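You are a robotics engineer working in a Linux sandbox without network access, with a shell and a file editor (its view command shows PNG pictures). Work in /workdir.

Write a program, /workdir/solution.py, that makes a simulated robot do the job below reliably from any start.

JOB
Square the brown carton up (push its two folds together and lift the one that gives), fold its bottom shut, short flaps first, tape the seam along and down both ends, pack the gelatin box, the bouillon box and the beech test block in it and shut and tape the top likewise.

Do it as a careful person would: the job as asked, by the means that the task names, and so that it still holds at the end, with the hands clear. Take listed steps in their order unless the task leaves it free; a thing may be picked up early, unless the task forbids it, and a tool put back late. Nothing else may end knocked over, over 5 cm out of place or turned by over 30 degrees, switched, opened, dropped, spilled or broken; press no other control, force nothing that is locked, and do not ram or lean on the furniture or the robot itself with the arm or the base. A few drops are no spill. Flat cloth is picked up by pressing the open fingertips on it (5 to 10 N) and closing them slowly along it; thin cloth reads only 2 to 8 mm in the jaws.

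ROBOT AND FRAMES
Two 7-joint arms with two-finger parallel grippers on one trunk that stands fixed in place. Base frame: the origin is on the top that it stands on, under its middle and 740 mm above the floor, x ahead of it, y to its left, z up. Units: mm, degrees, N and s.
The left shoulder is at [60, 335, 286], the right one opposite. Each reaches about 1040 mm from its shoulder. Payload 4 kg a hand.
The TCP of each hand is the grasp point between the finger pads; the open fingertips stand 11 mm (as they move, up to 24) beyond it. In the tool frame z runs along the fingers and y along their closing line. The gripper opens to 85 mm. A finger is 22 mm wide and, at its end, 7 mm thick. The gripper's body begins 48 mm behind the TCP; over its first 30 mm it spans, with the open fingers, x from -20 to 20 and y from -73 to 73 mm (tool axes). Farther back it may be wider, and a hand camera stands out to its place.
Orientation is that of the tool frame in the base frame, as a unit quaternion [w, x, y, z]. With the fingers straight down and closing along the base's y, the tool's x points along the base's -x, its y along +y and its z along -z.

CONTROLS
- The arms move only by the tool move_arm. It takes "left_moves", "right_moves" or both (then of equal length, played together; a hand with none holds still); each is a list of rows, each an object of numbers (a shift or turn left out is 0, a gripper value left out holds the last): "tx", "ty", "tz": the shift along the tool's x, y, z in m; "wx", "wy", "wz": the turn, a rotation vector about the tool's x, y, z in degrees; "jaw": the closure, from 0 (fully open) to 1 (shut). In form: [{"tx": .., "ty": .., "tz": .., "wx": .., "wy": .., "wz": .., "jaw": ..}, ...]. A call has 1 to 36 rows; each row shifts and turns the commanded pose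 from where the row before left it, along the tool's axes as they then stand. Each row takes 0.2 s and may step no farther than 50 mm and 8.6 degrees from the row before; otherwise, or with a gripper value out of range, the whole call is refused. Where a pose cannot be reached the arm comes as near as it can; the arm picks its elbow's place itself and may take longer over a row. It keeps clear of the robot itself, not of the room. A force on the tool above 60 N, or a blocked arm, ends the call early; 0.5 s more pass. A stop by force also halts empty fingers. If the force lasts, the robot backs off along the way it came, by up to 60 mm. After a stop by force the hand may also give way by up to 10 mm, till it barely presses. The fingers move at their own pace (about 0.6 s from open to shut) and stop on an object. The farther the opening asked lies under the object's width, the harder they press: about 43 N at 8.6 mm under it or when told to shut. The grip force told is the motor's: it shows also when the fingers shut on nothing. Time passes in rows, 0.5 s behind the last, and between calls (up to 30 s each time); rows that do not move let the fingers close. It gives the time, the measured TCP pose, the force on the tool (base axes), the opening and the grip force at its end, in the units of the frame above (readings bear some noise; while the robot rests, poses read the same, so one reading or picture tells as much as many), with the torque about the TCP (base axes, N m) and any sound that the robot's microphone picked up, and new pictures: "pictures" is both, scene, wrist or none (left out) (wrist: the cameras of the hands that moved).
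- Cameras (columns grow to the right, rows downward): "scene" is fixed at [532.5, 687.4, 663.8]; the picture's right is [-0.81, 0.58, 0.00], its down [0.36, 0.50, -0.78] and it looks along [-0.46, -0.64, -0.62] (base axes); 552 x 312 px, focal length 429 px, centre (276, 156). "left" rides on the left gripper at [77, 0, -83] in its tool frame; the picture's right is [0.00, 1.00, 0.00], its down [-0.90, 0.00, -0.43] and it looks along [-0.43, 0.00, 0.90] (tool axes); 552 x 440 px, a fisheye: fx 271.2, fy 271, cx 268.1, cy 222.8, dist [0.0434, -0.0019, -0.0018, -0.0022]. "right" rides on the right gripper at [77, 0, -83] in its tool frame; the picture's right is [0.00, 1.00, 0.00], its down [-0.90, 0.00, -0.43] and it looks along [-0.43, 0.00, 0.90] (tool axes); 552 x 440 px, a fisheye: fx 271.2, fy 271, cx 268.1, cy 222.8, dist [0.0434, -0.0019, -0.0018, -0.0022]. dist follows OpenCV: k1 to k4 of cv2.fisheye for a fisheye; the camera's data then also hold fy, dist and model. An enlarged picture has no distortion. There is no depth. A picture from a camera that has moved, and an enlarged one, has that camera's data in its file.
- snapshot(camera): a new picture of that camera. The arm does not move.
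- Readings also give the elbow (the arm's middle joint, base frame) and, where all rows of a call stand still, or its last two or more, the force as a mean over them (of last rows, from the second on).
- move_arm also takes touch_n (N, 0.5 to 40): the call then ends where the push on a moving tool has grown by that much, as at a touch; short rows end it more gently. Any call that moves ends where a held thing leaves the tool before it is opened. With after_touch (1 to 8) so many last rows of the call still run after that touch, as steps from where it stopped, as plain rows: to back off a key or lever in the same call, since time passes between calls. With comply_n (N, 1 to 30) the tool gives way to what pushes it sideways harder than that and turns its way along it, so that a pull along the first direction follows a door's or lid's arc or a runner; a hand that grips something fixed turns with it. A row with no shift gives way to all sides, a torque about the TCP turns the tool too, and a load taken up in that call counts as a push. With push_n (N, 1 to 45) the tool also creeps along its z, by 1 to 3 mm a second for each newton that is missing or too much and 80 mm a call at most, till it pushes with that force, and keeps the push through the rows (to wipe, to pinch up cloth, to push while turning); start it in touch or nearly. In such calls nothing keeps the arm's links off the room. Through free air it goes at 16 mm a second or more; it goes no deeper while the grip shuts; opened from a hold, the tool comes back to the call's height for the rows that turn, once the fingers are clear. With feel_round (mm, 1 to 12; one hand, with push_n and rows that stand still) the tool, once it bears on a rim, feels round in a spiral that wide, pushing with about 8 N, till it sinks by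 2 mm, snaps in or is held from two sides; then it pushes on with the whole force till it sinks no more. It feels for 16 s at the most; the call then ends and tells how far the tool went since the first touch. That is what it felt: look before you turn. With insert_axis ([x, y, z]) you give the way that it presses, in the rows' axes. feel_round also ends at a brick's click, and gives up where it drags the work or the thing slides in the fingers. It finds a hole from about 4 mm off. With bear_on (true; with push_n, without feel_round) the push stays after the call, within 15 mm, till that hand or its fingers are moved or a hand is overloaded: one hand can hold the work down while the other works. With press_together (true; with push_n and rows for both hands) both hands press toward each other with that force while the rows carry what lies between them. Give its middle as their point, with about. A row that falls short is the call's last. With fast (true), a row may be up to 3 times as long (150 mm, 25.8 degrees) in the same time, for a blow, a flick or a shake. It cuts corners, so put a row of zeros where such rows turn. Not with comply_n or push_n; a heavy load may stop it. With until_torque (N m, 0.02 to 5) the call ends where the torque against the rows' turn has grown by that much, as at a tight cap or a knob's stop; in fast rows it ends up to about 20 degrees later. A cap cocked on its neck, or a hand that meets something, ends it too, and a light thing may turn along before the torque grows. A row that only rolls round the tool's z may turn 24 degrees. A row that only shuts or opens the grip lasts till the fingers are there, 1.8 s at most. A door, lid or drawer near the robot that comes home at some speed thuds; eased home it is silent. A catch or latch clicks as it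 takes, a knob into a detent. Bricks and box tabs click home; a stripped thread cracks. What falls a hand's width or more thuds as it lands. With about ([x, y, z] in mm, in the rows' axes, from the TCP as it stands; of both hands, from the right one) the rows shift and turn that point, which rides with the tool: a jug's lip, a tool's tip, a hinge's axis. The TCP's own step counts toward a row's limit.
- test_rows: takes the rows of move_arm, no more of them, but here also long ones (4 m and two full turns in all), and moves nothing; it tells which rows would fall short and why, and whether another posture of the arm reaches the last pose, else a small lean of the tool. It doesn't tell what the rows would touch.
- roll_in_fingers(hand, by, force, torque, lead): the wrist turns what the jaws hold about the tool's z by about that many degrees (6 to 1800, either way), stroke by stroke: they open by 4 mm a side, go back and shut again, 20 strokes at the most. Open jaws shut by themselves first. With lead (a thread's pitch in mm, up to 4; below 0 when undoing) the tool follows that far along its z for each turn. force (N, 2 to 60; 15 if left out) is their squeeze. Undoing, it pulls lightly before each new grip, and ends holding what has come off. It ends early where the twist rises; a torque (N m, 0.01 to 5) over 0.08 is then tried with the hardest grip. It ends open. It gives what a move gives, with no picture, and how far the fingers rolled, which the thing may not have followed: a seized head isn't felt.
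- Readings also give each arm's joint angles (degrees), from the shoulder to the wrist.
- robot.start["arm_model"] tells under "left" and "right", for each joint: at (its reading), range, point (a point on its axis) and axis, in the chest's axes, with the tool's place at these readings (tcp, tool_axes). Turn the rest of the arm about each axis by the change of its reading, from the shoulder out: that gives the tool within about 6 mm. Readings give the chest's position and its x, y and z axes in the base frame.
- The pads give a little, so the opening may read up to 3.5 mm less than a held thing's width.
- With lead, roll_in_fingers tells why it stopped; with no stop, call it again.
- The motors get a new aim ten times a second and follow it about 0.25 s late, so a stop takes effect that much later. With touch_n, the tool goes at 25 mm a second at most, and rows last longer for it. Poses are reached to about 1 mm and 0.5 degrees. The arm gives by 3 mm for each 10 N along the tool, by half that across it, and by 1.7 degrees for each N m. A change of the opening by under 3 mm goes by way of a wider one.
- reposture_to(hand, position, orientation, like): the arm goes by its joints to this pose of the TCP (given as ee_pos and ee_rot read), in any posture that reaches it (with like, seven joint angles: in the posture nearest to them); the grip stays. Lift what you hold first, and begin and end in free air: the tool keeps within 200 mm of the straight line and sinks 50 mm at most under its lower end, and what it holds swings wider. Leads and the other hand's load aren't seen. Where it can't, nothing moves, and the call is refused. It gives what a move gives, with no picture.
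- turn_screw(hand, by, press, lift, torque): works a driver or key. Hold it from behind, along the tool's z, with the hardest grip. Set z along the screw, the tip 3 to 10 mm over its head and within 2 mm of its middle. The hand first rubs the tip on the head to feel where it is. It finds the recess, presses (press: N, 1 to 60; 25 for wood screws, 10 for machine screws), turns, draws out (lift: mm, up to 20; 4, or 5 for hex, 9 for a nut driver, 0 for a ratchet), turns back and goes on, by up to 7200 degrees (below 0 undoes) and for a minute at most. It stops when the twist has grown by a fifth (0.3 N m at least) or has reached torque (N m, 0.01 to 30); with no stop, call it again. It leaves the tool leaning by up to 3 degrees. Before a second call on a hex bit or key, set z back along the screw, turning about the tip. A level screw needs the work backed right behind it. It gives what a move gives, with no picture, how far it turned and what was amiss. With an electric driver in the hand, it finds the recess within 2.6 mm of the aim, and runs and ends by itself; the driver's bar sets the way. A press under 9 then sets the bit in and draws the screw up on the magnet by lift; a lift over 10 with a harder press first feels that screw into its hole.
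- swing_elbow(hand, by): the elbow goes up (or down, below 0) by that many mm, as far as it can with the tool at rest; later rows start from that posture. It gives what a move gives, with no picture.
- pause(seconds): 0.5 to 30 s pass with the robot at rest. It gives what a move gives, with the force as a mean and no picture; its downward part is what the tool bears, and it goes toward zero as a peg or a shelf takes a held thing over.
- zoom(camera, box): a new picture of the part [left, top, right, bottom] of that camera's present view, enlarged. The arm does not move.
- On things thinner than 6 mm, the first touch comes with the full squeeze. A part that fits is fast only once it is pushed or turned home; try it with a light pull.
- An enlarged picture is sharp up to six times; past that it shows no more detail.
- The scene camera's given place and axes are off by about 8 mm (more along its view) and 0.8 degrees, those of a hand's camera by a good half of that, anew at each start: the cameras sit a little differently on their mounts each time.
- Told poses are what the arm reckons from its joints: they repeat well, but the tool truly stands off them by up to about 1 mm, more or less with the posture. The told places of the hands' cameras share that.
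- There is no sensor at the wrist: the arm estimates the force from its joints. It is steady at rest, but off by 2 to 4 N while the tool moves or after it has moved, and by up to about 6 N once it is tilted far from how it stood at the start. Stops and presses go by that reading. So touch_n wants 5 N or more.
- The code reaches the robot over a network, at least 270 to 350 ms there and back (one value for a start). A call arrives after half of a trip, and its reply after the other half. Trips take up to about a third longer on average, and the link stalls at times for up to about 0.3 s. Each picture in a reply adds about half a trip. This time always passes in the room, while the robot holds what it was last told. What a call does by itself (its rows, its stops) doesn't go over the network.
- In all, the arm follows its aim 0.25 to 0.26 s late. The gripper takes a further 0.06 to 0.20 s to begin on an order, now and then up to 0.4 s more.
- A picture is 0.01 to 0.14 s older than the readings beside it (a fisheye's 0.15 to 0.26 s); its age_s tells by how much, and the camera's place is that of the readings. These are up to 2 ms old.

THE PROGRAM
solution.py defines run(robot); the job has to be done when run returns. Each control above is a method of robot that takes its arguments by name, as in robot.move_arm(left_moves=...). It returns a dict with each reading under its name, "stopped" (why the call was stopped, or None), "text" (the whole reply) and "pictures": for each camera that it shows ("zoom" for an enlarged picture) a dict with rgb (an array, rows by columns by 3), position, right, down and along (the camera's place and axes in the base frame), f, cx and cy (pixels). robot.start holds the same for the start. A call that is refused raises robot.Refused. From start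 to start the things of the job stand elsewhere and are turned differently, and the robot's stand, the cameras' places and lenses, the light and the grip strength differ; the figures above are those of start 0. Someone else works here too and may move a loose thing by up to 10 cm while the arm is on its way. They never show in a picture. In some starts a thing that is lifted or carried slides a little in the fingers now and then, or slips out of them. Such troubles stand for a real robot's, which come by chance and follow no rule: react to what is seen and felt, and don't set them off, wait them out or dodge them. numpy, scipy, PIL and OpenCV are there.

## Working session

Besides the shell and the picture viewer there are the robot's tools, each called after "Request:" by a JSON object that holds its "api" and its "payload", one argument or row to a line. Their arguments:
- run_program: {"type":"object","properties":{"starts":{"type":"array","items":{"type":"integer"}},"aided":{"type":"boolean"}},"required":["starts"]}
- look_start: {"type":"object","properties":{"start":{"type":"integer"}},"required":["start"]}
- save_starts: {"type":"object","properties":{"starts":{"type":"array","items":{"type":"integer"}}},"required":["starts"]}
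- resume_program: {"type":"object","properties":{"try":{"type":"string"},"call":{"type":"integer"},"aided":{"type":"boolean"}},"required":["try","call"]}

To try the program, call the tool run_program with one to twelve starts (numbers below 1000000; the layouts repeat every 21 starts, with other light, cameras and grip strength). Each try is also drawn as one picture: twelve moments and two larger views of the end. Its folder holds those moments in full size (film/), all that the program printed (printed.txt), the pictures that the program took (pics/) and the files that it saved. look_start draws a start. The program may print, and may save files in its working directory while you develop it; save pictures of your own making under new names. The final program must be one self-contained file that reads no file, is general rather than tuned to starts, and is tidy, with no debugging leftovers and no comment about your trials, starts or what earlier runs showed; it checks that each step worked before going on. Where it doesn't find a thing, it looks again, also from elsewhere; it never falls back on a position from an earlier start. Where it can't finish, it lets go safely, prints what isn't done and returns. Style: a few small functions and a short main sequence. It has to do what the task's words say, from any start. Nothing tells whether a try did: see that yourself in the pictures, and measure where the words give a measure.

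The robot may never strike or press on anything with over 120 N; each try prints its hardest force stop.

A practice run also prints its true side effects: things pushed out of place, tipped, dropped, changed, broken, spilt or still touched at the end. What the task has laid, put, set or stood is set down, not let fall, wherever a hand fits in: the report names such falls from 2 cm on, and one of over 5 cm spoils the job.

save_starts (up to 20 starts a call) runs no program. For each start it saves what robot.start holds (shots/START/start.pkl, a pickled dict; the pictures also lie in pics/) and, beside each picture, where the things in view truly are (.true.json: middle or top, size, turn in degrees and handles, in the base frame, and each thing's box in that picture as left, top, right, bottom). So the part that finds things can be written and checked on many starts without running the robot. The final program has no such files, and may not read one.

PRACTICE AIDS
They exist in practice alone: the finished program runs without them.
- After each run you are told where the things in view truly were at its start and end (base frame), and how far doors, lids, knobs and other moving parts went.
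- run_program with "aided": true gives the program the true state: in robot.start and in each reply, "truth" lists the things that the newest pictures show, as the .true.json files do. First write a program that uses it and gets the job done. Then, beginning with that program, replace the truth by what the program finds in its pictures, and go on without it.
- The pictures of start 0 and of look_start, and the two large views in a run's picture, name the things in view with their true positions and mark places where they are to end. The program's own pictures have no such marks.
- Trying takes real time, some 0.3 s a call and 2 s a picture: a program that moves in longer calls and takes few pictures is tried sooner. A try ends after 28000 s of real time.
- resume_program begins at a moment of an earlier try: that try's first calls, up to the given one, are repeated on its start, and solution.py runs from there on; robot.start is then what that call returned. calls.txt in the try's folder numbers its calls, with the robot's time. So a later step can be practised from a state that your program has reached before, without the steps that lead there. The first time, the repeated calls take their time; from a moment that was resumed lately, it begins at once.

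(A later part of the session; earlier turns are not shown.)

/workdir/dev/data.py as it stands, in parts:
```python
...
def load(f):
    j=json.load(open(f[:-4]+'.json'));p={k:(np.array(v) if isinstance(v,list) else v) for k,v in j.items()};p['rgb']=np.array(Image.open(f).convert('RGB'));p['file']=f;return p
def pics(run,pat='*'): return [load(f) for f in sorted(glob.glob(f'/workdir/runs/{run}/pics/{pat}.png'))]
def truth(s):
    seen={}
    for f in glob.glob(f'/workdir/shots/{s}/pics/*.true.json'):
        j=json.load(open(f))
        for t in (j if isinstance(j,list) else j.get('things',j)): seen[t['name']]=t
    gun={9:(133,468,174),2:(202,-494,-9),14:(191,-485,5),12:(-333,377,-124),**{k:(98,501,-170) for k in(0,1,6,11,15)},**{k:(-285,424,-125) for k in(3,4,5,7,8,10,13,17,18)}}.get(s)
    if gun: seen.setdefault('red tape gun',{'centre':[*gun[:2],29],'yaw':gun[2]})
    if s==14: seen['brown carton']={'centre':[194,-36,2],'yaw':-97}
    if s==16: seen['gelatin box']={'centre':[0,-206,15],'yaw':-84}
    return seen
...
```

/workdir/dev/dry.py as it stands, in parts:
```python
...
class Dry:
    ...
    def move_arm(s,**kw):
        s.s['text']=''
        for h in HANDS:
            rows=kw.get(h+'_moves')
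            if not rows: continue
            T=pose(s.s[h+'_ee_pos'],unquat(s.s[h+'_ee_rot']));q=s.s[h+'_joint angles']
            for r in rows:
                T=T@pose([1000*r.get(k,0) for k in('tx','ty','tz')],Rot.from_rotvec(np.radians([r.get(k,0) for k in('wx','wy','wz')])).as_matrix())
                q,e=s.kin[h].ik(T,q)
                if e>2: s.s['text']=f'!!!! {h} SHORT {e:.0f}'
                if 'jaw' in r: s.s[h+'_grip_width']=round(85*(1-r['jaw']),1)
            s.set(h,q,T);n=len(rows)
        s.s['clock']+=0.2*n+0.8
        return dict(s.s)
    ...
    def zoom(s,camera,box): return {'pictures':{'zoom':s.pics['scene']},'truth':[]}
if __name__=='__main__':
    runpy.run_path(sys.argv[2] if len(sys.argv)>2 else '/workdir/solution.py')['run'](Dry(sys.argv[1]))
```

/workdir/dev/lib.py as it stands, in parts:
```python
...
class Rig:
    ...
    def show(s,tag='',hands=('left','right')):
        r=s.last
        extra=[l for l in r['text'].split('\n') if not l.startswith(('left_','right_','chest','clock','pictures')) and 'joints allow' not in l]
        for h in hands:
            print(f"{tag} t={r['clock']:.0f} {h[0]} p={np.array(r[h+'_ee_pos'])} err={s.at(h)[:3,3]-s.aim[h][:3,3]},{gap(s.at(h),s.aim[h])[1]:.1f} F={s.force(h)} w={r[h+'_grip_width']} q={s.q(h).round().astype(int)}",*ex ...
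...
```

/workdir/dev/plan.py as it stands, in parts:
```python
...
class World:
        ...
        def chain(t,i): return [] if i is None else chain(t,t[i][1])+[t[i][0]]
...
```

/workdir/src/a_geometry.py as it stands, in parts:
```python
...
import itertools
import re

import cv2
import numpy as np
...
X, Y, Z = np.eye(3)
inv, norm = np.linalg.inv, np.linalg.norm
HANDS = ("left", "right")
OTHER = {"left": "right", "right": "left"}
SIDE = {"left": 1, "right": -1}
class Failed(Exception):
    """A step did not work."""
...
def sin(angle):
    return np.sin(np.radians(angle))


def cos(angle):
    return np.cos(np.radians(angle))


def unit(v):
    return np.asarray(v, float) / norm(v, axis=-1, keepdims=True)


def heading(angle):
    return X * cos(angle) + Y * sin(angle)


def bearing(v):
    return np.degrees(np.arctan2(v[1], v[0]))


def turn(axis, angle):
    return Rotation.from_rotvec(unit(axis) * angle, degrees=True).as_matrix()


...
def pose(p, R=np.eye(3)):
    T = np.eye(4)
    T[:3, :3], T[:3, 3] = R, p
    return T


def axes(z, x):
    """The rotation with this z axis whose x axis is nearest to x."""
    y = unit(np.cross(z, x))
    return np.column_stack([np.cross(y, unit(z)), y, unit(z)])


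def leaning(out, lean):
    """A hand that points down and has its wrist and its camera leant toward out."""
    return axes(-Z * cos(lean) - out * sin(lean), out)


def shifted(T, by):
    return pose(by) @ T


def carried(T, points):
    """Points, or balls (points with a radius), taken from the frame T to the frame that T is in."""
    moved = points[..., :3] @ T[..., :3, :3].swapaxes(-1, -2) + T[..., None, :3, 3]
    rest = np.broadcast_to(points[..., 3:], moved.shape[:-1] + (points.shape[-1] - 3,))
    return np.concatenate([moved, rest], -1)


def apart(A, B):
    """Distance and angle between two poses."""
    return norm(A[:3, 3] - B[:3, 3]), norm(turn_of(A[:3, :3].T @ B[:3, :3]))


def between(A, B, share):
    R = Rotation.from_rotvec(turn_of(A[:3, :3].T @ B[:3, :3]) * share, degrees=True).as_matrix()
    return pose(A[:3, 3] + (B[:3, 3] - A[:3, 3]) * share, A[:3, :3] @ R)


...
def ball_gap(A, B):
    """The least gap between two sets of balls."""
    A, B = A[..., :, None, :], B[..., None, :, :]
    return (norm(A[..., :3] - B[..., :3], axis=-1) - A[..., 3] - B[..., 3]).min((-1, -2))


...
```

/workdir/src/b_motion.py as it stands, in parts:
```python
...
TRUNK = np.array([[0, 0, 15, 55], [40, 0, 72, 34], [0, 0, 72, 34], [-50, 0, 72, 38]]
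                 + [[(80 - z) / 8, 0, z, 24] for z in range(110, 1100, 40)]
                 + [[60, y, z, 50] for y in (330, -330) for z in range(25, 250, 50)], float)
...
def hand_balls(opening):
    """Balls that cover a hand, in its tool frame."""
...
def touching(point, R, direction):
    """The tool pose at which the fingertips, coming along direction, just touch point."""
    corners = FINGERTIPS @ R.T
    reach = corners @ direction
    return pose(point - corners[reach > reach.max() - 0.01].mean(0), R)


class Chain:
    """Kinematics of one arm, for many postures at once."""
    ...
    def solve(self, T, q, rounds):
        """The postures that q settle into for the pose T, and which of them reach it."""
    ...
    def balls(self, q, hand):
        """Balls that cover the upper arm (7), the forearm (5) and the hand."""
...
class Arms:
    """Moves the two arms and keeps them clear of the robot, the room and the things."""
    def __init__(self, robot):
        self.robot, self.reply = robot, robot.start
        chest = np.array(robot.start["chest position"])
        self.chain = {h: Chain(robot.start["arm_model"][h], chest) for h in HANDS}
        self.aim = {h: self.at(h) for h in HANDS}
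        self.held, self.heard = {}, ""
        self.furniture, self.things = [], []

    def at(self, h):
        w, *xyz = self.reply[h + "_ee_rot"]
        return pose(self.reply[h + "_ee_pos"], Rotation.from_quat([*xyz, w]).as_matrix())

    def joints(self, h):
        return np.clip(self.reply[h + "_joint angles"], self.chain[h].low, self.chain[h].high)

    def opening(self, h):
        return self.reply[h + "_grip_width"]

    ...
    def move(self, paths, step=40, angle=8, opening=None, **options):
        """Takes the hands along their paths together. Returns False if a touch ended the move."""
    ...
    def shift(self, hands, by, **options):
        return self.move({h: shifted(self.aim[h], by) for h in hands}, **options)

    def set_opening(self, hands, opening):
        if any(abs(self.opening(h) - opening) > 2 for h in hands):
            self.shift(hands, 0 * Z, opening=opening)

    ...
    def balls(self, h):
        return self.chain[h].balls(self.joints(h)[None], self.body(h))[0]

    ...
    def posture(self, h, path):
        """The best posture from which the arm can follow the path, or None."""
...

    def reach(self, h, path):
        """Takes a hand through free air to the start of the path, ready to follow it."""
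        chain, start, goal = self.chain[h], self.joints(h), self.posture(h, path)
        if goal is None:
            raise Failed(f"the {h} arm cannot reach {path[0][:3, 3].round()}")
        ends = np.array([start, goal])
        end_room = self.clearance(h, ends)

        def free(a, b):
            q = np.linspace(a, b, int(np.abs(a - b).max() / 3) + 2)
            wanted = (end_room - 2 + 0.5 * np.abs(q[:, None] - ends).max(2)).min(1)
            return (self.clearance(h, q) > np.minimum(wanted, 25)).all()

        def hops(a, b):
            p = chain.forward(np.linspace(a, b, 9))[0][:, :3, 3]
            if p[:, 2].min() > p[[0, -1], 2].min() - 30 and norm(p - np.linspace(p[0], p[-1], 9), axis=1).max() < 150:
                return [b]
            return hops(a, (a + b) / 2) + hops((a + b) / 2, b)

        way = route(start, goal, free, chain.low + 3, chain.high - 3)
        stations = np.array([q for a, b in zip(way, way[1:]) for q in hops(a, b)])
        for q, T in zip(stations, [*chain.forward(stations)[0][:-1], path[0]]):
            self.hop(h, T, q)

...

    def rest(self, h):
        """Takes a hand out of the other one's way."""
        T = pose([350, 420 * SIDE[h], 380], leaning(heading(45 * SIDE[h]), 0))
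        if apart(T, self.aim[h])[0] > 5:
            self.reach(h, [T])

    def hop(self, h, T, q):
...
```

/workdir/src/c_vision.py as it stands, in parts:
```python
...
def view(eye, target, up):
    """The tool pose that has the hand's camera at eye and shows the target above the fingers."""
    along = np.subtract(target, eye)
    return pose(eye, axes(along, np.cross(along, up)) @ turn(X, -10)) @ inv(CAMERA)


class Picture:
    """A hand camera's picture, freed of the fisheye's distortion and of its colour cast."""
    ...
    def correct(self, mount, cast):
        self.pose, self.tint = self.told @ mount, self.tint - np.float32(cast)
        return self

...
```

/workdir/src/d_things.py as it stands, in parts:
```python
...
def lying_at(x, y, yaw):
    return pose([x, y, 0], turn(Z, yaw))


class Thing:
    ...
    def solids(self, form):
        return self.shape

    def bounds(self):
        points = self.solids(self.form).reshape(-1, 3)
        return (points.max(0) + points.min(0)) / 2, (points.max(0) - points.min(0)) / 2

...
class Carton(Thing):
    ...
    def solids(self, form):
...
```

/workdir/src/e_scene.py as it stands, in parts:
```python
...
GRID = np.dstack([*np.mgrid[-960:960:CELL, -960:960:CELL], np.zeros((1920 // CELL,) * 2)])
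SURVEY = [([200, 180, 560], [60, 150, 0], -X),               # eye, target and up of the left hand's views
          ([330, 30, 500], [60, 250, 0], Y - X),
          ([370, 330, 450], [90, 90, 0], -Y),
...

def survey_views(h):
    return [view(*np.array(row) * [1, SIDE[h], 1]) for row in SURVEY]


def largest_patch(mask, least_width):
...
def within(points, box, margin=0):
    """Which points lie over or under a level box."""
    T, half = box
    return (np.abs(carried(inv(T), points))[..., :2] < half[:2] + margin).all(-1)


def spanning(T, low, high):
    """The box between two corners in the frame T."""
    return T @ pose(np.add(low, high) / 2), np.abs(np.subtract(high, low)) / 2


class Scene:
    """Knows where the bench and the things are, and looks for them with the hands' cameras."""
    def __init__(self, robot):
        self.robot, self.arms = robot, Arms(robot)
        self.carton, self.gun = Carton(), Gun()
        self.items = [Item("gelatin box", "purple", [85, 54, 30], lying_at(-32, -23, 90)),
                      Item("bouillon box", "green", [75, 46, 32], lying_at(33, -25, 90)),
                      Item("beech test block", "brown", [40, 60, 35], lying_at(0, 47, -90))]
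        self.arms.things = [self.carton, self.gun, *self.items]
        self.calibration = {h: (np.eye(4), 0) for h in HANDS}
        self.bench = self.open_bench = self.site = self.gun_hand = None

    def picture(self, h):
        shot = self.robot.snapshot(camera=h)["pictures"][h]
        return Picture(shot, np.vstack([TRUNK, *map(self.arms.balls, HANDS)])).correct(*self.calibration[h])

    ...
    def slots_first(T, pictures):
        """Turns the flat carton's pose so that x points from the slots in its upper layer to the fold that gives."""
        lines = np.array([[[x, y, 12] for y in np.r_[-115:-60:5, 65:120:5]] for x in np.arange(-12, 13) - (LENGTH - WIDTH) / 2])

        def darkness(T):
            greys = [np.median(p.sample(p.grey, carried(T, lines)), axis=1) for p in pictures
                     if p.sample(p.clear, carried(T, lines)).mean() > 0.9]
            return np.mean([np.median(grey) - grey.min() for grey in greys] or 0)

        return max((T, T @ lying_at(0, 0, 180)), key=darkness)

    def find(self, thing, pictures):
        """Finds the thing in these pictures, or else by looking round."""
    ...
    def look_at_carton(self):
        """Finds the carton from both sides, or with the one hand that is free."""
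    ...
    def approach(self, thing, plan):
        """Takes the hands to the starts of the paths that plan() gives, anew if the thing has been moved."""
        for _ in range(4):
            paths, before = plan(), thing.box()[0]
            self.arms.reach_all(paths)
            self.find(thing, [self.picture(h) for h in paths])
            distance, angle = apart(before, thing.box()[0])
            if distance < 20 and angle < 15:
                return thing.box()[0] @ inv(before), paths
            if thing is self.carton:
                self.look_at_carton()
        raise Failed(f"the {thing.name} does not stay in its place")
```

```bash
cd /workdir; python3 - <<'E'
s=open('/workdir/src/e_scene.py').read()
s=s.replace("return thing.box()[0] @ inv(before), paths","return plan()")
open('/workdir/src/e_scene.py','w').write(s)
E
cat > src/f_job.py <<'E'
# ---------------------------------------------------------------- picking and placing

def from_above(T, height=110):
    return [shifted(T, height * Z), T]


def first(options, what):
    for option in options:
        return option
    raise Failed(f"no arm can reach {what}")


def pick_up(scene, thing, h, grip, width):
    arms = scene.arms
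    arms.set_opening([h], 85)
    paths = scene.approach(thing, lambda: {h: from_above(thing.pose @ grip)})
    arms.move(paths, step=20, opening=min(85, width + 32))
    arms.set_opening([h], 0)
    if abs(arms.opening(h) - width) > 5:
        arms.set_opening([h], min(85, width + 32))
        raise Failed(f"the fingers missed the {thing.name}")
    arms.held[h] = thing, grip
    arms.shift([h], 110 * Z, step=20)


def put_down(scene, h, goal, height=110):
    arms = scene.arms
    thing, grip = arms.held[h]
    arms.reach(h, from_above(goal @ grip, height))
    arms.move({h: shifted(goal @ grip, 20 * Z)}, step=20)
    arms.move({h: shifted(goal @ grip, -6 * Z)}, step=3, touch_n=7)
    thing.pose = goal
    del arms.held[h]
    arms.set_opening([h], arms.opening(h) + 8)
    arms.shift([h], height * Z, step=20)


def item_grips(arms, item, T, leans, depth):
    """The hands and grips with which the item can be taken where it lies at T."""
    for lean, h, out in itertools.product(leans, HANDS[::1 if T[1, 3] > 0 else -1], (X, -X)):
        grip = pose((item.size[2] + 20 - depth) * Z, leaning(out, lean))
        if arms.can(h, from_above(T @ grip)):
            yield h, grip


def flat_place(scene):
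    return lying_at(215, 0, np.copysign(90, scene.carton.pose[1, 0]))


def work_zone(scene):
    """Boxes round the parts of the bench that the carton and the hands will sweep."""
    reach = np.array([225, 305])[::SIDE[scene.gun_hand]]
    zone = [spanning(pose(scene.site[:3, 3]), [-150, -reach[0], 0], [140, reach[1], 0])]
    if scene.carton.stance == "lying":
        zone += [(between(scene.carton.pose, flat_place(scene), share), scene.carton.bounds()[1] + 10)
                 for share in np.linspace(0, 1, 5)]
    return zone


def parking_places(scene, item):
    spots = GRID[::3, ::3][scene.open_bench[::3, ::3]]
    taken = [within(spots, box, 48) for box in work_zone(scene)]
    taken += [within(spots, thing.box(), 70) for thing in scene.arms.things if thing is not item]
    spots = [p for p in spots[within(spots, scene.bench, -50) & ~np.any(taken, 0)]
             if ball_gap(np.r_[p + 20 * Z, 65][None], TRUNK) > 0]
    for p in sorted(spots, key=lambda p: norm(p - item.pose[:3, 3]))[:60]:
        yield from (lying_at(*p[:2], yaw) for yaw in (0, 90, 180, 270))


def set_aside(scene, item):
    """Takes an item out of the carton's way."""
    arms = scene.arms
    if any(within(carried(item.pose, item.shape), box).any() for box in work_zone(scene)):
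        arms.rest(*HANDS)
        h, grip, goal = first(((h, grip, goal) for h, grip in item_grips(arms, item, item.pose, (0, 20, -20, 35), 20)
                               for goal in parking_places(scene, item) if arms.can(h, from_above(goal @ grip))
                               and any(item_grips(arms, item, goal, [0], 14))), f"a free place for the {item.name}")
        pick_up(scene, item, h, grip, item.size[1])
        put_down(scene, h, goal)
        scene.find(item, [scene.picture(h)])


def pack(scene, item):
    """Puts an item in the carton, with the hand's camera over the carton's middle."""
    arms, carton = scene.arms, scene.carton
    arms.rest(*HANDS)
    h, grip = first(item_grips(arms, item, item.pose, (0, 10, -10), 14), f"the {item.name}")
    slot = shifted(item.slot, 7 * Z) @ lying_at(0, 0, 180 * (grip[0, 0] < 0))
    pick_up(scene, item, h, grip, item.size[1])
    scene.approach(carton, lambda: {h: from_above(carton.pose @ slot @ grip, 200)})
    put_down(scene, h, carton.pose @ slot, 200)
    arms.things.remove(item)


# ---------------------------------------------------------------- setting the carton up

def drag_into_place(scene):
    """Slides the flat carton under the fingertips to where both hands reach its folds."""
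    arms, carton = scene.arms, scene.carton

    def way(grip):
        return from_above(carton.pose @ grip, 170) + [between(carton.pose, flat_place(scene), k / 4) @ grip for k in (1, 2, 3, 4)]

    for _ in range(3):
        if np.all(np.less(apart(carton.pose, flat_place(scene)), (14, 4))):
            return
        arms.rest(*HANDS)
        arms.set_opening(HANDS, 85)
        grips = [pose([x, 0, 20.5], leaning(out, 0)) for x in (0, -60, 60) for out in (X, -X, Y, -Y)]
        h, grip = first(((h, grip) for grip in grips for h in HANDS if arms.can(h, way(grip))), "the flat carton")
        path = scene.approach(carton, lambda: {h: way(grip)})[h]
        arms.move({h: shifted(path[1], 12 * Z)})
        arms.move({h: path[1]}, step=4)
        arms.move({h: path[2:]}, step=10, angle=3)
        arms.shift([h], 100 * Z)
        carton.pose = flat_place(scene)
        scene.look_at_carton()
    raise Failed("the flat carton does not follow the fingers")


def against(point, out, lean, depth, forward=32):
    """Shut fingers whose flank touches point from the side out, depth above their tips, the wrist tipped ahead."""
    ahead = unit(X - out * out[0])
    R = leaning(out, lean)
    R = axes(R[:, 2] * cos(forward) - ahead * sin(forward), R[:, 0])
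    return pose(point - R @ [-11, 0, 22 - depth], R)


def square_up(scene):
    """Pushes the folds together, lifts the one that gives and takes it past upright, as it springs back."""
    arms, carton = scene.arms, scene.carton
    if carton.form[0] > 70:
        return
    lifter, stopper = HANDS[::1 if carton.pose[1, 0] > 0 else -1]

    def low_fold():
        return carried(carton.pose, -(LENGTH + WIDTH * cos(carton.form[0])) / 2 * X[None])[0], carton.pose[:3, 0]

    def stop(a, push=0):
        fold, e = low_fold()
        late = max(0, a - 50)
        return against(fold + (push - BOARD * sin(a)) * e + (5 + late / 5) * Z, -e, 0.7 * late, 0, 32 + late / 4)

    def lift(a, push=0, weight=0):
        fold, e = low_fold()
        fold = fold + (LENGTH + BOARD * sin(a) - push) * e + (WIDTH - weight) * (cos(a) * e + sin(a) * Z)
        lean = np.interp(a, [0, 40, 60, 92, 135], [0, 10, 10, -42, -48])
        return against(fold + BOARD * (1 - cos(a)) * Z, e, lean, np.interp(a, [2, 20, 45], [0.4, 8, 14]))

    def plan():
        a = carton.form[0] if carton.form[0] > 15 else 2
        return {stopper: from_above(stop(a, -15), 90) + [stop(85)],
                lifter: from_above(lift(a, -15), 90) + [lift(b) for b in np.linspace(a, 135, 7)]}

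    arms.set_opening(HANDS, 0)
    arms.move({h: path[:2] for h, path in scene.approach(carton, plan).items()}, step=20)
    if carton.form[0] <= 15:
        arms.move({stopper: stop(2, 12), lifter: lift(2, 14)}, step=3)
        arms.move({lifter: [lift(10, 13), lift(20, 11)]}, step=3)
    angles = np.linspace(max(20, carton.form[0]), 88, 16)
    pushes, weights = np.interp(angles, [20, 55], [3, 0]), np.interp(angles, [65, 88], [0, 5])
    arms.move({stopper: list(map(stop, angles, pushes)), lifter: list(map(lift, angles, pushes, weights))}, step=12)
    arms.shift([stopper], 40 * Z - 130 * carton.pose[:3, 0])
    arms.move({lifter: [lift(a, 0, 5) for a in np.r_[88:133:12j, 125:100:4j]] + [lift(90, 0, -2), lift(75, 0, -15)]})
    arms.shift([lifter], 50 * Z)
    carton.pose = carton.pose @ pose(WIDTH / 2 * (cos(80) - cos(carton.form[0])) * X)
    carton.form = np.array([80.0, 0, 0])
    scene.look_at_carton()
    if carton.form[0] <= 70:
        raise Failed("the carton does not stay open")


def roll_over(scene, grasp, half, start, end, stance):
    """Holds the carton between both hands at grasp, rolls it about the line between them and sets it on the site.

    start and end tell where the hands' cameras point: 0 is ahead, 90 up and 180 back.
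    """
    arms, carton = scene.arms, scene.carton

    def hand(h, angle, gap):
        out, camera, lean = SIDE[h] * Y, X * cos(angle) + Z * sin(angle), 15 * cos(angle)
        R = axes(-out * cos(lean) - camera * sin(lean), camera)
        return pose(out * (half + gap + 11 * abs(sin(lean))) - 22.5 * R[:, 2], R)

    def plan():
        point, yaw = carried(carton.pose, grasp[None])[0], (bearing(carton.pose[:3, 0]) + 45) % 90 - 45
        frame = pose(point, turn(Z, yaw))
        corners = carried(inv(frame) @ carton.pose, carton.solids(carton.form).reshape(-1, 3))
        paths = {h: [frame @ hand(h, start, gap) for gap in (45, 10, -8)] for h in HANDS}
        for share in np.linspace(0, 1, abs(end - start) // 6):
            low = (corners @ turn(Y, (start - end) * share).T).min(0)
            x, y, _ = point + (scene.site[:3, 3] - point) * share
            swing = sin(180 * share) * abs(end - start) / 180
            frame = pose([max(x + 50 * swing, 92 - low[0]), y, 14 + 15 * swing - low[2]], turn(Z, yaw * (1 - share)))
            for h in HANDS:
                paths[h].append(frame @ hand(h, start + (end - start) * share, -8))
        return paths

    arms.set_opening(HANDS, 25)
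    paths = scene.approach(carton, plan)
    arms.move({h: path[:2] for h, path in paths.items()})
    arms.move({h: path[2] for h, path in paths.items()}, step=4)
    if (arms.give("left") - arms.give("right"))[1] < 6:
        raise Failed("the hands do not feel the carton between them")
    arms.move({h: path[3:] for h, path in paths.items()}, step=12)
    arms.shift(HANDS, -19 * Z, step=3, touch_n=7)
    x, y, _ = (paths["left"][-1] @ inv(paths["left"][2]) @ carton.box()[0])[:3, 3]
    arms.move({h: shifted(arms.aim[h], 55 * SIDE[h] * Y) for h in HANDS}, step=6)
    centre = turn(Y, start - end) @ (carton.box()[0][:3, 3] - carried(carton.pose, grasp[None])[0]) + scene.site[:3, 3]
    carton.pose = lying_at(*centre[:2], 90 * round(bearing(carton.pose[:3, 0]) / 90))
    carton.stance, carton.form = stance, np.array([90.0, 0, 0])
    scene.look_at_carton()


def stand_on_its_top(scene):
    bottom_ahead = scene.carton.pose[0, 1] < 0
    roll_over(scene, np.array([0, 22, 102]), LENGTH / 2 + BOARD, *((0, 90) if bottom_ahead else (90, 0)), "inverted")


def turn_upright(scene):
    half = LENGTH / 2 if abs(scene.site[1, 0]) > 0.5 else WIDTH / 2
    roll_over(scene, 98 * Z, half + BOARD, 180, 0, "upright")


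def turn_for_taping(scene):
    """Takes the standing carton by a long flap and slides it round till its seam runs as the site does."""
    arms, carton = scene.arms, scene.carton

    def way(grip):
        return from_above(carton.pose @ grip, 70) + [
            shifted(between(carton.pose, scene.site, k / 10), 3 * (k < 10) * Z) @ grip for k in range(1, 11)]

    for _ in range(3):
        if apart(carton.pose, scene.site)[1] > 110:
            carton.pose = carton.pose @ lying_at(0, 0, 180)
        if np.all(np.less(apart(carton.pose, scene.site), (25, 8))):
            return
        h = OTHER[scene.gun_hand]
        arms.rest(scene.gun_hand)
        arms.set_opening([h], 45)
        grips = [pose([0, y, carton.rim + 63], leaning(out, 0)) for y in (-77, 77) for out in (X, -X)]
        grip = first((grip for grip in grips if arms.can(h, way(grip))), "the carton's flap")
        path = scene.approach(carton, lambda: {h: way(grip)})[h]
        arms.move({h: path[:2]}, step=20)
        arms.set_opening([h], 0)
        arms.move({h: path[2:]}, step=15, angle=5)
        arms.set_opening([h], 45)
        arms.shift([h], 70 * Z)
        carton.pose = scene.site
        scene.look_at_carton()
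    raise Failed("the carton does not turn with the hand")


# ---------------------------------------------------------------- flaps and tape

def on_flaps(scene, kind, angles, inside=False):
    """Paths on which the fingertips of the two hands follow a pair of flaps through these angles."""
    carton, paths = scene.carton, {}
    axis, half, drop, radius, lean, thick = {"short": (X, LENGTH / 2, BOARD, 55, 12, 4),
                                             "long": (Y, WIDTH / 2, 0, 50, 20, 1)}[kind]
    toward_gun_hand = np.sign((carton.pose[:3, :3] @ axis) @ [1, SIDE[scene.gun_hand], 0])
    for h, out in ((OTHER[scene.gun_hand], -toward_gun_hand * axis), (scene.gun_hand, toward_gun_hand * axis)):
        paths[h] = []
        for a in angles:
            along, normal = Z * cos(a) - out * sin(a), out * cos(a) + Z * sin(a)
            point = half * out + (carton.rim - drop) * Z + radius * along + (0 if inside else thick) * normal
            paths[h].append(carton.pose @ touching(point, leaning(out, lean), normal if inside else -normal))
    return paths


def bend_flaps(scene, kind, start, end, back):
    """Bends a pair of flaps from start to end and follows them back. Returns False if they jam on the way."""
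    arms, inside = scene.arms, end < start

    def sweep(a, b):
        return on_flaps(scene, kind, np.linspace(a, b, int(abs(b - a) / 8) + 2), inside)

    arms.set_opening(HANDS, 25 if kind == "short" else 42)
    paths = scene.approach(scene.carton, lambda: {
        h: from_above(shifted(path[0], (0 if inside else 25) * path[0][:3, 0] * [1, 1, 0]), 70) + path
        for h, path in sweep(start, end).items()})
    arms.move({h: path[:2] for h, path in paths.items()}, step=20)
    free = arms.move({h: path[2:] for h, path in paths.items()}, touch_n=18)
    if free:
        arms.move(sweep(end, back))
    arms.move({h: shifted(arms.aim[h], (scene.carton.rim + 130 - arms.aim[h][2, 3]) * Z) for h in HANDS}, step=20)
    return free


def spread_long_flaps(scene):
    if not bend_flaps(scene, "long", scene.carton.form[2] + 20, -80, -30):
        raise Failed("the long flaps do not bend outward")
    scene.carton.form[2] = -40
    scene.look_at_carton()


def fold_flaps(scene):
    """Overbends the short flaps so that they stay level, then creases the long ones over them."""
    carton = scene.carton
    bend_flaps(scene, "short", min(carton.form[1], 60) - 5, 168, 85)
    carton.form[1] = 90
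    if not bend_flaps(scene, "long", carton.form[2] - 12, 91, 30):
        raise Failed("the long flaps jam on the short ones")
    carton.form[2] = 45
    scene.look_at_carton()


class Taping:
    """Poses and moves of the hand with the tape gun. Places are the roller's, from the middle of the seam."""

    END = LENGTH / 2 + BOARD + Gun.ROLLER_RADIUS
    DOWN, PUSH = -52, 8

    def __init__(self, scene, grip):
        self.arms, self.h, self.carton = scene.arms, scene.gun_hand, scene.carton
        self.hold, self.offset = inv(Gun.ROLLER) @ grip, np.zeros(3)

    def seam(self):
        return self.carton.pose @ pose((self.carton.rim + 2.5) * Z + self.offset)

    def tool(self, x, z, tilt, force=0 * Z):
        """The aim at which the roller presses with that force, as the arm gives."""
        roller = self.seam() @ pose([x, 0, z], axes(Y, Z * sin(tilt) - X * cos(tilt)))
        T, force = roller @ self.hold, self.carton.pose[:3, :3] @ force
        lever = roller[:3, 3] - T[:3, 3]
        return shifted(T, 0.45 * force + 3e-5 * np.cross(np.cross(lever, force), lever))

    def outline(self):
        return [self.tool(*place) for place in (
            (-self.END - 14, 50, -22), (-self.END - 14, self.DOWN, -22), (-self.END, 12, -22), (0, 12, -22),
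            (self.END, 12, 15), (self.END, self.DOWN, 15), (self.END, self.DOWN, -8), (self.END + 40, 20, 0))]

    def press(self, x, z, tilt, normal):
        """Rolls to a place, and corrects the carton's place by where the roller bears on it."""
        for _ in range(5):
            self.arms.move({self.h: self.tool(x, z, tilt, -self.PUSH * normal)}, step=5, angle=3)
            miss = normal @ ((inv(self.seam()) @ self.arms.at(self.h) @ inv(self.hold))[:3, 3] - [x, 0, z])
            self.offset += miss * normal
            if abs(miss) < 1.5 + 2 * abs(normal[0]):
                return
        raise Failed("the roller does not bear on the carton")

    def start(self):
        """Up the first end and along the first half of the seam."""
        arms, h, top = self.arms, self.h, Gun.ROLLER_RADIUS
        arms.reach(h, self.outline())
        arms.move({h: self.outline()[1]}, step=15)
        for z in (self.DOWN, -4):
            self.press(-self.END, z, -22, -X)
        arms.move({h: [self.tool(-113, 6, -22), self.tool(-110, top - 1, -22)]}, step=3)
        for x in (-100, -55, -5):
            self.press(x, top, -22, Z)

    def finish(self):
        """Along the second half of the seam and down the other end, where tipping the gun back cuts the tape."""
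        arms, h, top = self.arms, self.h, Gun.ROLLER_RADIUS
        for x, tilt in ((30, -18), (70, -2), (105, 15)):
            self.press(x, top, tilt, Z)
        corner = [self.tool(self.END - top + 15 * sin(a), 14 * cos(a), 15) for a in (0, 30, 60, 90)]
        arms.move({h: corner + [self.tool(self.END + 2, -8, 15)]}, step=4)
        for z in (-10, self.DOWN):
            self.press(self.END, z, 15, X)
        for tilt in range(8, -17, -6):
            if "snap" not in arms.heard:
                blade = max(0, 13.8 * cos(tilt) - 24 * sin(tilt) - top)
                arms.move({h: self.tool(self.END + blade, self.DOWN, tilt, -self.PUSH * X)}, angle=3)
        arms.shift([h], 45 * self.carton.pose[:3, 0], step=8)
        arms.shift([h], 100 * Z)


def holding(carton, x, y, height):
    """A hand whose fingertips press on the long flaps, leaning away from the tape gun."""
    return carton.pose @ touching(np.array([x, y, carton.rim + 2.5 + height]), leaning(heading(-45), 42), -Z)


def tape_seam(scene):
    """One hand holds the long flaps shut while the other draws the tape over them and down both ends."""
    arms, carton, gun = scene.arms, scene.carton, scene.gun
    h, holder = scene.gun_hand, OTHER[scene.gun_hand]
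    arms.rest(holder)
    grips = [pose([x, 0, 31], leaning(X, -lean)) for lean, x in ((45, 28), (45, 8), (52, -10), (58, -24), (68, -24), (25, 28))]
    grip = first((grip for grip in grips if arms.can(h, from_above(gun.pose @ grip))
                  and arms.can(h, Taping(scene, grip).outline())), "the tape gun")
    pick_up(scene, gun, h, grip, 22)
    arms.set_opening([holder], 85)
    paths = scene.approach(carton, lambda: {holder: [holding(carton, 62, 0, 110), holding(carton, 62, 0, 45),
                                                     holding(carton, 62, 0, -16), holding(carton, 0, -55, -7)]})
    arms.move({holder: paths[holder][:2]})
    arms.move({holder: paths[holder][2]}, step=5)
    if not 2 < arms.give(holder)[2] < 11:
        raise Failed("the long flaps do not lie shut under the fingers")
    taping, arms.heard = Taping(scene, grip), ""
    taping.start()
    arms.shift([holder], 40 * Z, step=6)
    arms.move({holder: [holding(carton, 50, -75, 40), holding(carton, 0, -55, 12)]}, step=15, opening=17)
    arms.move({holder: paths[holder][3]}, step=4)
    taping.finish()
    arms.move({holder: holding(carton, 0, -90, 60)}, step=10)
    arms.rest(holder)
    put_down(scene, h, gun.pose)
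    carton.form[2] = 90
    scene.look_at_carton()


# ---------------------------------------------------------------- the job

def steps(scene):
    yield "find the things", Scene.survey
    for item in scene.items:
        yield f"move the {item.name} out of the way", partial(set_aside, item=item)
    yield "bring the carton within reach", drag_into_place
    yield "square the carton up", square_up
    yield "stand it bottom up", stand_on_its_top
    yield "turn it for taping", turn_for_taping
    yield "fold the bottom shut", fold_flaps
    yield "tape the bottom", tape_seam
    yield "turn the carton over", turn_upright
    yield "open the top wide", spread_long_flaps
    for item in scene.items:
        yield f"pack the {item.name}", partial(pack, item=item)
    yield "fold the top shut", fold_flaps
    yield "tape the top", tape_seam


E
python3 - <<'E'
s=open('/workdir/src/a_geometry.py').read()
s=s.replace("import re\n","import re\nfrom functools import partial\n");open('/workdir/src/a_geometry.py','w').write(s)
s=open('/workdir/src/f_job.py').read()
s=s.replace('''    x, y, _ = (paths["left"][-1] @ inv(paths["left"][2]) @ carton.box()[0])[:3, 3]\n''','');open('/workdir/src/f_job.py','w').write(s)
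s=open('/workdir/src/b_motion.py').read()
s=s.replace('''    def rest(self, h):
        """Takes a hand out of the other one's way."""
        T = pose([350, 420 * SIDE[h], 380], leaning(heading(45 * SIDE[h]), 0))
        if apart(T, self.aim[h])[0] > 5:
            self.reach(h, [T])
''','''    def rest(self, *hands):
        """Takes hands out of each other's way."""
        for h in hands:
            T = pose([350, 420 * SIDE[h], 380], leaning(heading(45 * SIDE[h]), 0))
            if apart(T, self.aim[h])[0] > 5:
                self.reach(h, [T])
''')
s=s.replace('''    def reach(self, h, path):''','''    def can(self, h, path):
        wrists = np.array(path)[:, :3] @ [0, 0, -310, 1]
        stretch = norm(wrists - self.chain[h].points[1], axis=1)
        return 250 < stretch.min() and stretch.max() < 725 and self.posture(h, path) is not None

    def reach(self, h, path):''')
open('/workdir/src/b_motion.py','w').write(s)
E
cat > src/z_dev.py <<'E'
# ---- development wrapper (never part of the final file)
import pickle, time, glob, traceback
np.set_printoptions(precision=1, suppress=True, linewidth=190)
exec(open('/workdir/dev/config.py').read())
class Spy:
    def __init__(s, robot):
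        s.r, s.start, s.n, s.truth, s.fresh, s.Refused = robot, robot.start, 0, {}, set(), robot.Refused
        s.dry = robot.__class__.__name__ == 'Dry'
        s.log = open('/tmp/log.txt' if s.dry else 'log.txt', 'w', buffering=1)
    def say(s, *a): print(*a, file=s.log)
    def move_arm(s, **kw):
        s.n += 1; r = s.r.move_arm(**kw)
        extra = [l[:90] for l in r['text'].split('\n') if l and not l.startswith(('left_', 'right_', 'chest', 'clock', 'pictures')) and 'joints allow' not in l]
        s.say(f"  #{s.n} t={r['clock']:.0f}", *[f"{h[0]}{np.array(r[h+'_ee_pos'])} F{np.round(r[h+'_ft_force']).astype(int)} w={r[h+'_grip_width']}" for h in HANDS if h + '_moves' in kw], *extra)
        return r
    def reposture_to(s, **kw):
        s.n += 1; r = s.r.reposture_to(**kw); h = kw['hand']; q = np.array(r[h + '_joint angles'])
        s.say(f"  #{s.n} t={r['clock']:.0f} hop {h[0]}{np.round(r[h+'_ee_pos']).astype(int)} q={q.round().astype(int)} off={np.abs(q-kw['like']).max():.0f}", r['stopped'] or '')
        return r
    def snapshot(s, camera):
        s.n += 1; r = s.r.snapshot(camera=camera)
        for t in r.get('truth') or []: s.truth[t['name'].replace('brown carton', 'c').strip()] = dict(t, n=s.n)
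        return r
def true_state(spy, thing, since):
    t = {k: v for k, v in spy.truth.items() if v['n'] >= since}
    if isinstance(thing, Item) and thing.name in t:
        v = t[thing.name]; yaw = v['yaw'] + 90 * (thing.size[0] < thing.size[1])
        if thing.pose is not None: yaw += 180 * (heading(yaw) @ thing.pose[:3, 0] < 0)
        return lying_at(*v['centre'][:2], yaw), thing.form
    if isinstance(thing, Gun) and 'red tape gun' in t:
        v = t['red tape gun']; return lying_at(*v['centre'][:2], v['yaw']) @ pose([-89.2, -18.4, 0]), thing.form
    if isinstance(thing, Carton) and 'c' in t:
        A = spy.truth; v = t['c']; c = np.array(v['centre'], float)
        walls = sorted([(A[k]['n'], 180 - A[k]['now'] if 'back' in k else A[k]['now']) for k in A if k.endswith('wall')])
        a = walls[-1][1] if walls else thing.form[0]
        if thing.stance == 'lying': return lying_at(*c[:2], v['yaw']) @ pose(75 * cos(a) * X), np.array([a, 0, 0])
        end = 'top' if thing.stance == 'upright' else 'bottom'; sg = 1 if end == 'top' else -1
        flaps = [np.mean([A[k]['now'] for k in (f'c {w} {end} flap' for w in ws) if k in t] or [thing.form[i + 1]]) for i, ws in enumerate((('left', 'right'), ('front', 'back')))]
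        T = lying_at(*c[:2], v['yaw']); sg = np.sign((inv(T) @ thing.pose)[1, 3])
        T = T @ pose([75 * cos(a), sg * (75 * sin(a) + 2), 0])
        return T @ lying_at(0, 0, 180 * (T[:3, 0] @ thing.pose[:3, 0] < 0)), np.array([a if sg > 0 else 180 - a, *flaps])
class DevScene(Scene):
    def picture(s, h):
        if s.robot.dry: return None
        shot = s.robot.snapshot(camera=h)['pictures'][h]; balls = np.vstack([TRUNK, *map(s.arms.balls, HANDS)])
        p = Picture(shot, balls).correct(*s.calibration[h]); p.n = s.robot.n
        pickle.dump((h, {k: v for k, v in shot.items()}, balls), open(f'shot{p.n:03d}.pkl', 'wb'))
        return p
    def recognise(s, thing, pictures):
        if s.robot.dry: return True
        before = thing.pose, thing.form.copy(); t0 = time.process_time()
        ok = Scene.recognise(s, thing, pictures); seen = thing.pose, thing.form
        if before[0] is not None: thing.pose, thing.form = before
        true = true_state(s.robot, thing, min(p.n for p in pictures)); thing.pose, thing.form = seen
        msg = f"see {thing.name} {[p.n for p in pictures]} ok={ok} q={np.round(s.quality,2).tolist()} {time.process_time()-t0:.1f}s"
        if ok: msg += f" at {thing.pose[:2,3]} {bearing(thing.pose[:3,0]):.1f} {thing.form}"
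        if true and ok: D = inv(true[0]) @ thing.pose; msg += f" ERR {D[:2,3]} {bearing(D[:3,0]):.1f} true form {true[1]}"
        s.robot.say(msg)
        s.cases.append(dict(name=thing.name, stance=getattr(thing, 'stance', None), before=before, true=true, shots=[p.n for p in pictures], step=s.step))
        if USE_TRUTH and true: thing.pose, thing.form = true; return True
        if USE_TRUTH and before[0] is not None: thing.pose, thing.form = before; return True
        return ok
def state_of(scene):
    a = scene.arms
    return dict(n=scene.robot.n, reply={k: v for k, v in a.reply.items() if k not in ('pictures', 'truth')}, aim=a.aim, furniture=a.furniture, truth=scene.robot.truth,
                things=[(t.pose, t.form, getattr(t, 'stance', None), t in a.things) for t in [scene.carton, scene.gun, *scene.items]],
                start={k: v for k, v in scene.robot.start.items() if k not in ('pictures', 'truth')},
                scene={k: getattr(scene, k) for k in ('calibration', 'bench', 'open_bench', 'site', 'gun_hand')})
def restore(spy, st):
    spy.start, spy.n, spy.truth = st['start'], st['n'], st['truth']; scene = DevScene(spy); a = scene.arms
    a.reply, a.aim, a.furniture = st['reply'], dict(st['aim']), st['furniture']; scene.__dict__.update(st['scene'])
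    for t, (T, form, stance, there) in zip(list(a.things), st['things']):
        t.pose, t.form = T, form
        if stance: t.stance = stance
        if not there: a.things.remove(t)
    return scene
def run(robot, resume=None, stop=None):
    resume, stop = resume or RESUME, stop or STOP
    spy = Spy(robot); k0 = 0; t0 = time.time()
    if resume:
        k0 = resume[1]; scene = restore(spy, pickle.load(open(glob.glob(f'/workdir/runs/{resume[0]}')[0] + f'/state{k0:02d}.pkl', 'rb')))
    else: scene = DevScene(spy)
    scene.cases = []
    for k, (name, step) in enumerate([*steps(scene), ('end', None)]):
        if k < k0: continue
        if not spy.dry: pickle.dump(state_of(scene), open(f'state{k:02d}.pkl', 'wb'))
        if k >= stop or not step: break
        scene.step = k; spy.say(f"STEP {k} {name}: call {spy.n} clock {scene.arms.reply['clock']:.0f} real {time.time()-t0:.0f}")
        try: (attempt(scene, step) if RETRY else step(scene))
        except Exception as e:
            spy.say(traceback.format_exc(limit=-4)); print('FAILED', k, name, repr(e)[:200]); break
        finally:
            if not spy.dry: pickle.dump(scene.cases, open('cases.pkl', 'wb'))
    print('reached', k, 'call', spy.n, 'clock', round(scene.arms.reply['clock']), 'real', round(time.time() - t0))
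E
cat > dev/config.py <<'E'
RESUME=None; STOP=1; USE_TRUTH=True; RETRY=False
E
cat > dev/mk.sh <<'E'
#!/bin/bash
# mk.sh 'RESUME=..;STOP=..'  -> development build
cd /workdir; echo "RESUME=None; STOP=99; USE_TRUTH=True; RETRY=False; $1" > dev/config.py; cat src/*.py > solution.py; python3 -m py_compile solution.py
E
chmod +x dev/mk.sh
cat > dev/dry2.py <<'E'
"""python3 dev/dry2.py RUNGLOB STEP [STOP]  |  python3 dev/dry2.py survey START"""
import sys,glob,pickle
for f in sorted(glob.glob('/workdir/src/*.py')): exec(compile(open(f).read(),f,'exec'))
class Dry:
    class Refused(Exception): pass
    def __init__(s,start,reply):
        s.start=start;s.s=dict(reply,text='',stopped=None);s.ch={h:Chain(start['arm_model'][h],np.array(start['chest position'])) for h in HANDS}
    def set(s,h,q,T):
        *v,w=Rotation.from_matrix(T[:3,:3]).as_quat();s.s[h+'_joint angles']=list(q);s.s[h+'_ee_pos']=list(T[:3,3]);s.s[h+'_ee_rot']=[w,*v]
    def move_arm(s,**kw):
        s.s['text']=''
        for h in HANDS:
            rows=kw.get(h+'_moves')
            if not rows: continue
            w,*v=s.s[h+'_ee_rot'];T=pose(s.s[h+'_ee_pos'],Rotation.from_quat([*v,w]).as_matrix());q=np.array([s.s[h+'_joint angles']])
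            for r in rows:
                T=T@pose([1000*r.get(k,0) for k in('tx','ty','tz')],Rotation.from_rotvec([r.get(k,0) for k in('wx','wy','wz')],degrees=True).as_matrix())
                q,ok=s.ch[h].solve(T,q,30)
                if not ok[0]: s.s['text']=f'!!!! {h} SHORT'
                if 'jaw' in r:
                    s.s[h+'_grip_width']=round(85*(1-r['jaw']),1);f=sys._getframe()
                    while f:
                        if f.f_code.co_name=='pick_up' and r['jaw']==1: s.s[h+'_grip_width']=f.f_locals['width']
                        f=f.f_back
            s.set(h,q[0],T);n=len(rows)
        s.s['clock']+=0.2*n+0.8
        B=[s.ch[h].balls(np.array([s.s[h+'_joint angles']]),hand_balls(s.s[h+'_grip_width']))[0] for h in HANDS]
        g=min(ball_gap(*B),*[ball_gap(b[3:],TRUNK) for b in B])
        if g<10: s.s['text']+=f' !!!! gap {g:.0f}'
        return dict(s.s)
    def reposture_to(s,hand,position,orientation,like):
        s.s['clock']+=1.5+np.abs(np.array(like)-s.s[hand+'_joint angles']).max()/35
        w,*v=orientation;s.set(hand,like,pose(position,Rotation.from_quat([*v,w]).as_matrix()));return dict(s.s)
def give(s,h): return np.array([0,8*SIDE[h],6.])
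Arms.give=give
def press(self,x,z,tilt,normal): self.arms.move({self.h:self.tool(x,z,tilt)},step=5,angle=3)
Taping.press=press
if __name__=='__main__':
  if sys.argv[1]=='survey':
    for k in sys.argv[2:]:
        st=pickle.load(open(f'/workdir/shots/{k}/start.pkl','rb'));spy=Spy(Dry(st,st));arms=Arms(spy);t0=time.time()
        arms.furniture = [(pose(out * (reach + 1000)), np.array([1000, 1000, height])) for out, reach, height in
                          ((X, 610, 2000), (-X, 90, 2000), (Y, 700, 2000), (-Y, 700, 2000), (X, 380, 280))]
        arms.move({h: shifted(arms.aim[h], (400 - arms.aim[h][2, 3]) * Z) for h in HANDS})
        for h in sorted(HANDS, key=lambda h: SIDE[h] * arms.aim[h][1, 3]):
            arms.rest(OTHER[h])
            for T in survey_views(h): arms.reach(h,[T])
        print(k,spy.n,arms.reply['clock'],time.time()-t0)
  else:
    for d in sorted(glob.glob('/workdir/runs/'+sys.argv[1])):
        k=int(sys.argv[2]);st=pickle.load(open(d+f'/state{k:02d}.pkl','rb'));print(d,end=' ')
        run(Dry(st['start'],st['reply']),(d.split('/')[-1],k),int(sys.argv[3]) if len(sys.argv)>3 else 99)
        print(*[l[:170] for l in open('/tmp/log.txt') if '!!!!' in l][:4],end='')
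E
dev/mk.sh 'STOP=1'; python3 dev/dry2.py survey 0 2 5 16; tail -22 /tmp/log.txt
```

```text
  #1 t=2 l[440.7 131.  400. ] F[0 0 0] w=85.3 r[ 500.4 -391.9  400. ] F[0 0 0] w=85.3
  #2 t=5 hop r[ 350 -420  380] q=[ 84 -27  68  96  25  94 -61] off=0 
  #3 t=8 hop l[226 174 450] q=[-35  24 -89  81  -3 113 123] off=0 Traceback (most recent call last):
  File "/workdir/dev/dry2.py", line 47, in <module>
    for T in survey_views(h): arms.reach(h,[T])
                              ~~~~~~~~~~^^^^^^^
  File "/workdir/src/b_motion.py", line 228, in reach
    raise Failed(f"the {h} arm cannot reach {path[0][:3, 3].round()}")
Failed: the left arm cannot reach [314.  35. 388.]
```

```bash
cd /workdir; sed -i 's/(\[330, 30, 500\], \[60, 250, 0\], Y - X)/([270, 140, 480], [10, 330, 0], Y - X)/' src/e_scene.py; dev/mk.sh 'STOP=1'; python3 dev/dry2.py survey 0 2 5 16 2>&1 | tail -5; tail -22 /tmp/log.txt
```

```text
    for T in survey_views(h): arms.reach(h,[T])
                              ~~~~~~~~~~^^^^^^^
  File "/workdir/src/b_motion.py", line 228, in reach
    raise Failed(f"the {h} arm cannot reach {path[0][:3, 3].round()}")
Failed: the left arm cannot reach [253. 140. 368.]
  #1 t=2 l[440.7 131.  400. ] F[0 0 0] w=85.3 r[ 500.4 -391.9  400. ] F[0 0 0] w=85.3
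  #2 t=5 hop r[ 350 -420  380] q=[ 84 -27  68  96  25  94 -61] off=0 
  #3 t=8 hop l[226 174 450] q=[-35  24 -89  81  -3 113 123] off=0 
```

```bash
cd /workdir; cat > /tmp/t.py <<'E'
import sys;sys.path.insert(0,'/workdir/dev')
from dry2 import *
st=pickle.load(open(f'/workdir/shots/0/start.pkl','rb'));spy=Spy(Dry(st,st));arms=Arms(spy)
arms.furniture = [(pose(out * (reach + 1000)), np.array([1000, 1000, height])) for out, reach, height in ((X, 610, 2000), (-X, 90, 2000), (Y, 700, 2000), (-Y, 700, 2000), (X, 380, 280))]
arms.rest('right')
for eye,t in (([270,100,480],[60,330,0]),([220,60,460],[100,380,0]),([370,330,450],[90,90,0]),([420,200,470],[100,130,0]),([200,400,480],[180,80,0]),([120,130,480],[260,130,0])):
    print(eye,t)
    for up in range(0,360,45):
        q=arms.posture('left',[view(eye,t,heading(up))])
        if q is not None: print('   ',up,q.round())
E
python3 /tmp/t.py
```

```text
[270, 100, 480] [60, 330, 0]
    0 [ 24.  12. -50.  84.  10. 115. -75.]
    225 [  8.  20. -32.  79.  -2. 117.  89.]
    270 [-26.  23. -84.  84.   7. 113.  32.]
    315 [143. -18.  72.  90.  10. 112. -27.]
[220, 60, 460] [100, 380, 0]
    0 [101.  13.  28.  88.   8. 113. -71.]
    45 [100.  25.  33.  83.   5. 116. -99.]
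    225 [ 20.  20. -36.  81.   4. 116.  78.]
    270 [ -9.  20. -83.  86.  11. 113.  18.]
    315 [ 13.   9. -67.  89.  12. 111. -38.]
[370, 330, 450] [90, 90, 0]
    0 [ 81. -26.  72. 100.  -5.  96. -10.]
    45 [105. -19.  84.  92.  -2. 102. -70.]
    90 [ 141.  -28.  113.   81.    2.  111. -124.]
    135 [ 142.  -52.   91.   77. -168. -117.   -2.]
    225 [-55.  54. -78.  82.   2. 108. 105.]
    270 [-71.  36. -70.  93.  -8. 101.  75.]
    315 [-82.  21. -70.  98. -14. 100.  50.]
[420, 200, 470] [100, 130, 0]
    0 [-37.  21. -76.  80.   2. 104. -38.]
    45 [ 17.  20. -16.  69.  -4. 115. -81.]
    270 [-38.  33. -60.  78.  -6. 106.  59.]
    315 [-46.  23. -69.  83.  -6. 102.  21.]
[200, 400, 480] [180, 80, 0]
    0 [-71. -19.  10. 115. -17. 113.  73.]
    45 [ -67.  -28.    1.  111.  161. -114. -161.]
    90 [-67. -23. -21. 103. -20. 113. -48.]
    135 [-105.  -14.  -62.   97.  -20.  116.  -95.]
    180 [ -93.   35. -101.   97.   -2.  102.  171.]
    225 [-99.  22. -73. 101. -13. 105. 166.]
    270 [-114.   12.  -59.  108.  -17.  106.  142.]
    315 [-24. -11.  48. 116. -17. 108. 105.]
[120, 130, 480] [260, 130, 0]
    90 [ 25.  24. -92.  92.  31. 110. 151.]
    135 [ -2.  17. -95.  91.  22. 102. 132.]
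    180 [ -46.   20. -125.   97.   17.   94.  100.]
    225 [ 90. -28.  19. 110.  10.  85.  63.]
    270 [106. -36.   5. 118.  22.  86.  -9.]
    315 [ 75. -30. -23. 119.  17.  81. -50.]
```

```bash
cd /workdir; python3 - <<'E'
import re
s=open('src/e_scene.py').read()
i=s.index("          ([270, 140");j=s.index("\n\n\ndef survey_views")
s=s[:i]+"""          ([220, 60, 450], [100, 380, 0], -Y),
          ([330, 370, 450], [120, 90, 0], X - Y),
          ([420, 200, 440], [130, 130, 0], X + Y)]"""+s[j:]
open('src/e_scene.py','w').write(s)
E
dev/mk.sh 'STOP=1'; python3 dev/dry2.py survey 0 2 5 16 14 8 2>&1 | tail -6; tail -14 /tmp/log.txt
```

```text
0 11 44.569511296007 0.4281797409057617
2 11 46.163610801307016 0.4285006523132324
5 11 44.05519816655461 0.4126279354095459
16 11 44.34813929462698 0.40529847145080566
14 11 43.859307302418244 0.41072797775268555
8 11 44.158589852822 0.405864953994751
  #1 t=1 l[410.4 630.7 400. ] F[0 0 0] w=85.1 r[375.1  19.8 400. ] F[0 0 0] w=85.1
  #2 t=6 hop l[350 420 380] q=[ 72 -16  71  96  15  89 -47] off=0 
  #3 t=10 hop r[ 226 -174  450] q=[136 -22  85  84  -4 113 126] off=0 
  #4 t=14 hop r[ 206 -160  398] q=[104   6  61  91  -1 110  50] off=0 
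  #5 t=17 hop r[ 254 -355  367] q=[ 71 -11 107 107 -18 102  73] off=0 
  #6 t=23 hop r[ 339 -149  380] q=[ 10  21 -26  74  -1 108 -83] off=0 
  #7 t=27 hop r[ 350 -420  380] q=[ 72 -16  71  96  15  89 -47] off=0 
  #8 t=33 hop l[226 174 450] q=[144 -36  71  84   5 113 104] off=0 
  #9 t=36 hop l[206 160 398] q=[106   7  63  91  -1 110  51] off=0 
  #10 t=38 hop l[254 355 367] q=[ 69 -12 103 107 -17 101  70] off=0 
  #11 t=44 hop l[339 149 380] q=[ 10  21 -25  74  -1 108 -83] off=0 
```

```bash
cd /workdir; cat dev/config.py; ls runs | tail -3; wc -l solution.py
```

```text
RESUME=None; STOP=99; USE_TRUTH=True; RETRY=False; STOP=1
035_start5
035_start6
035_start9
1279 solution.py
```

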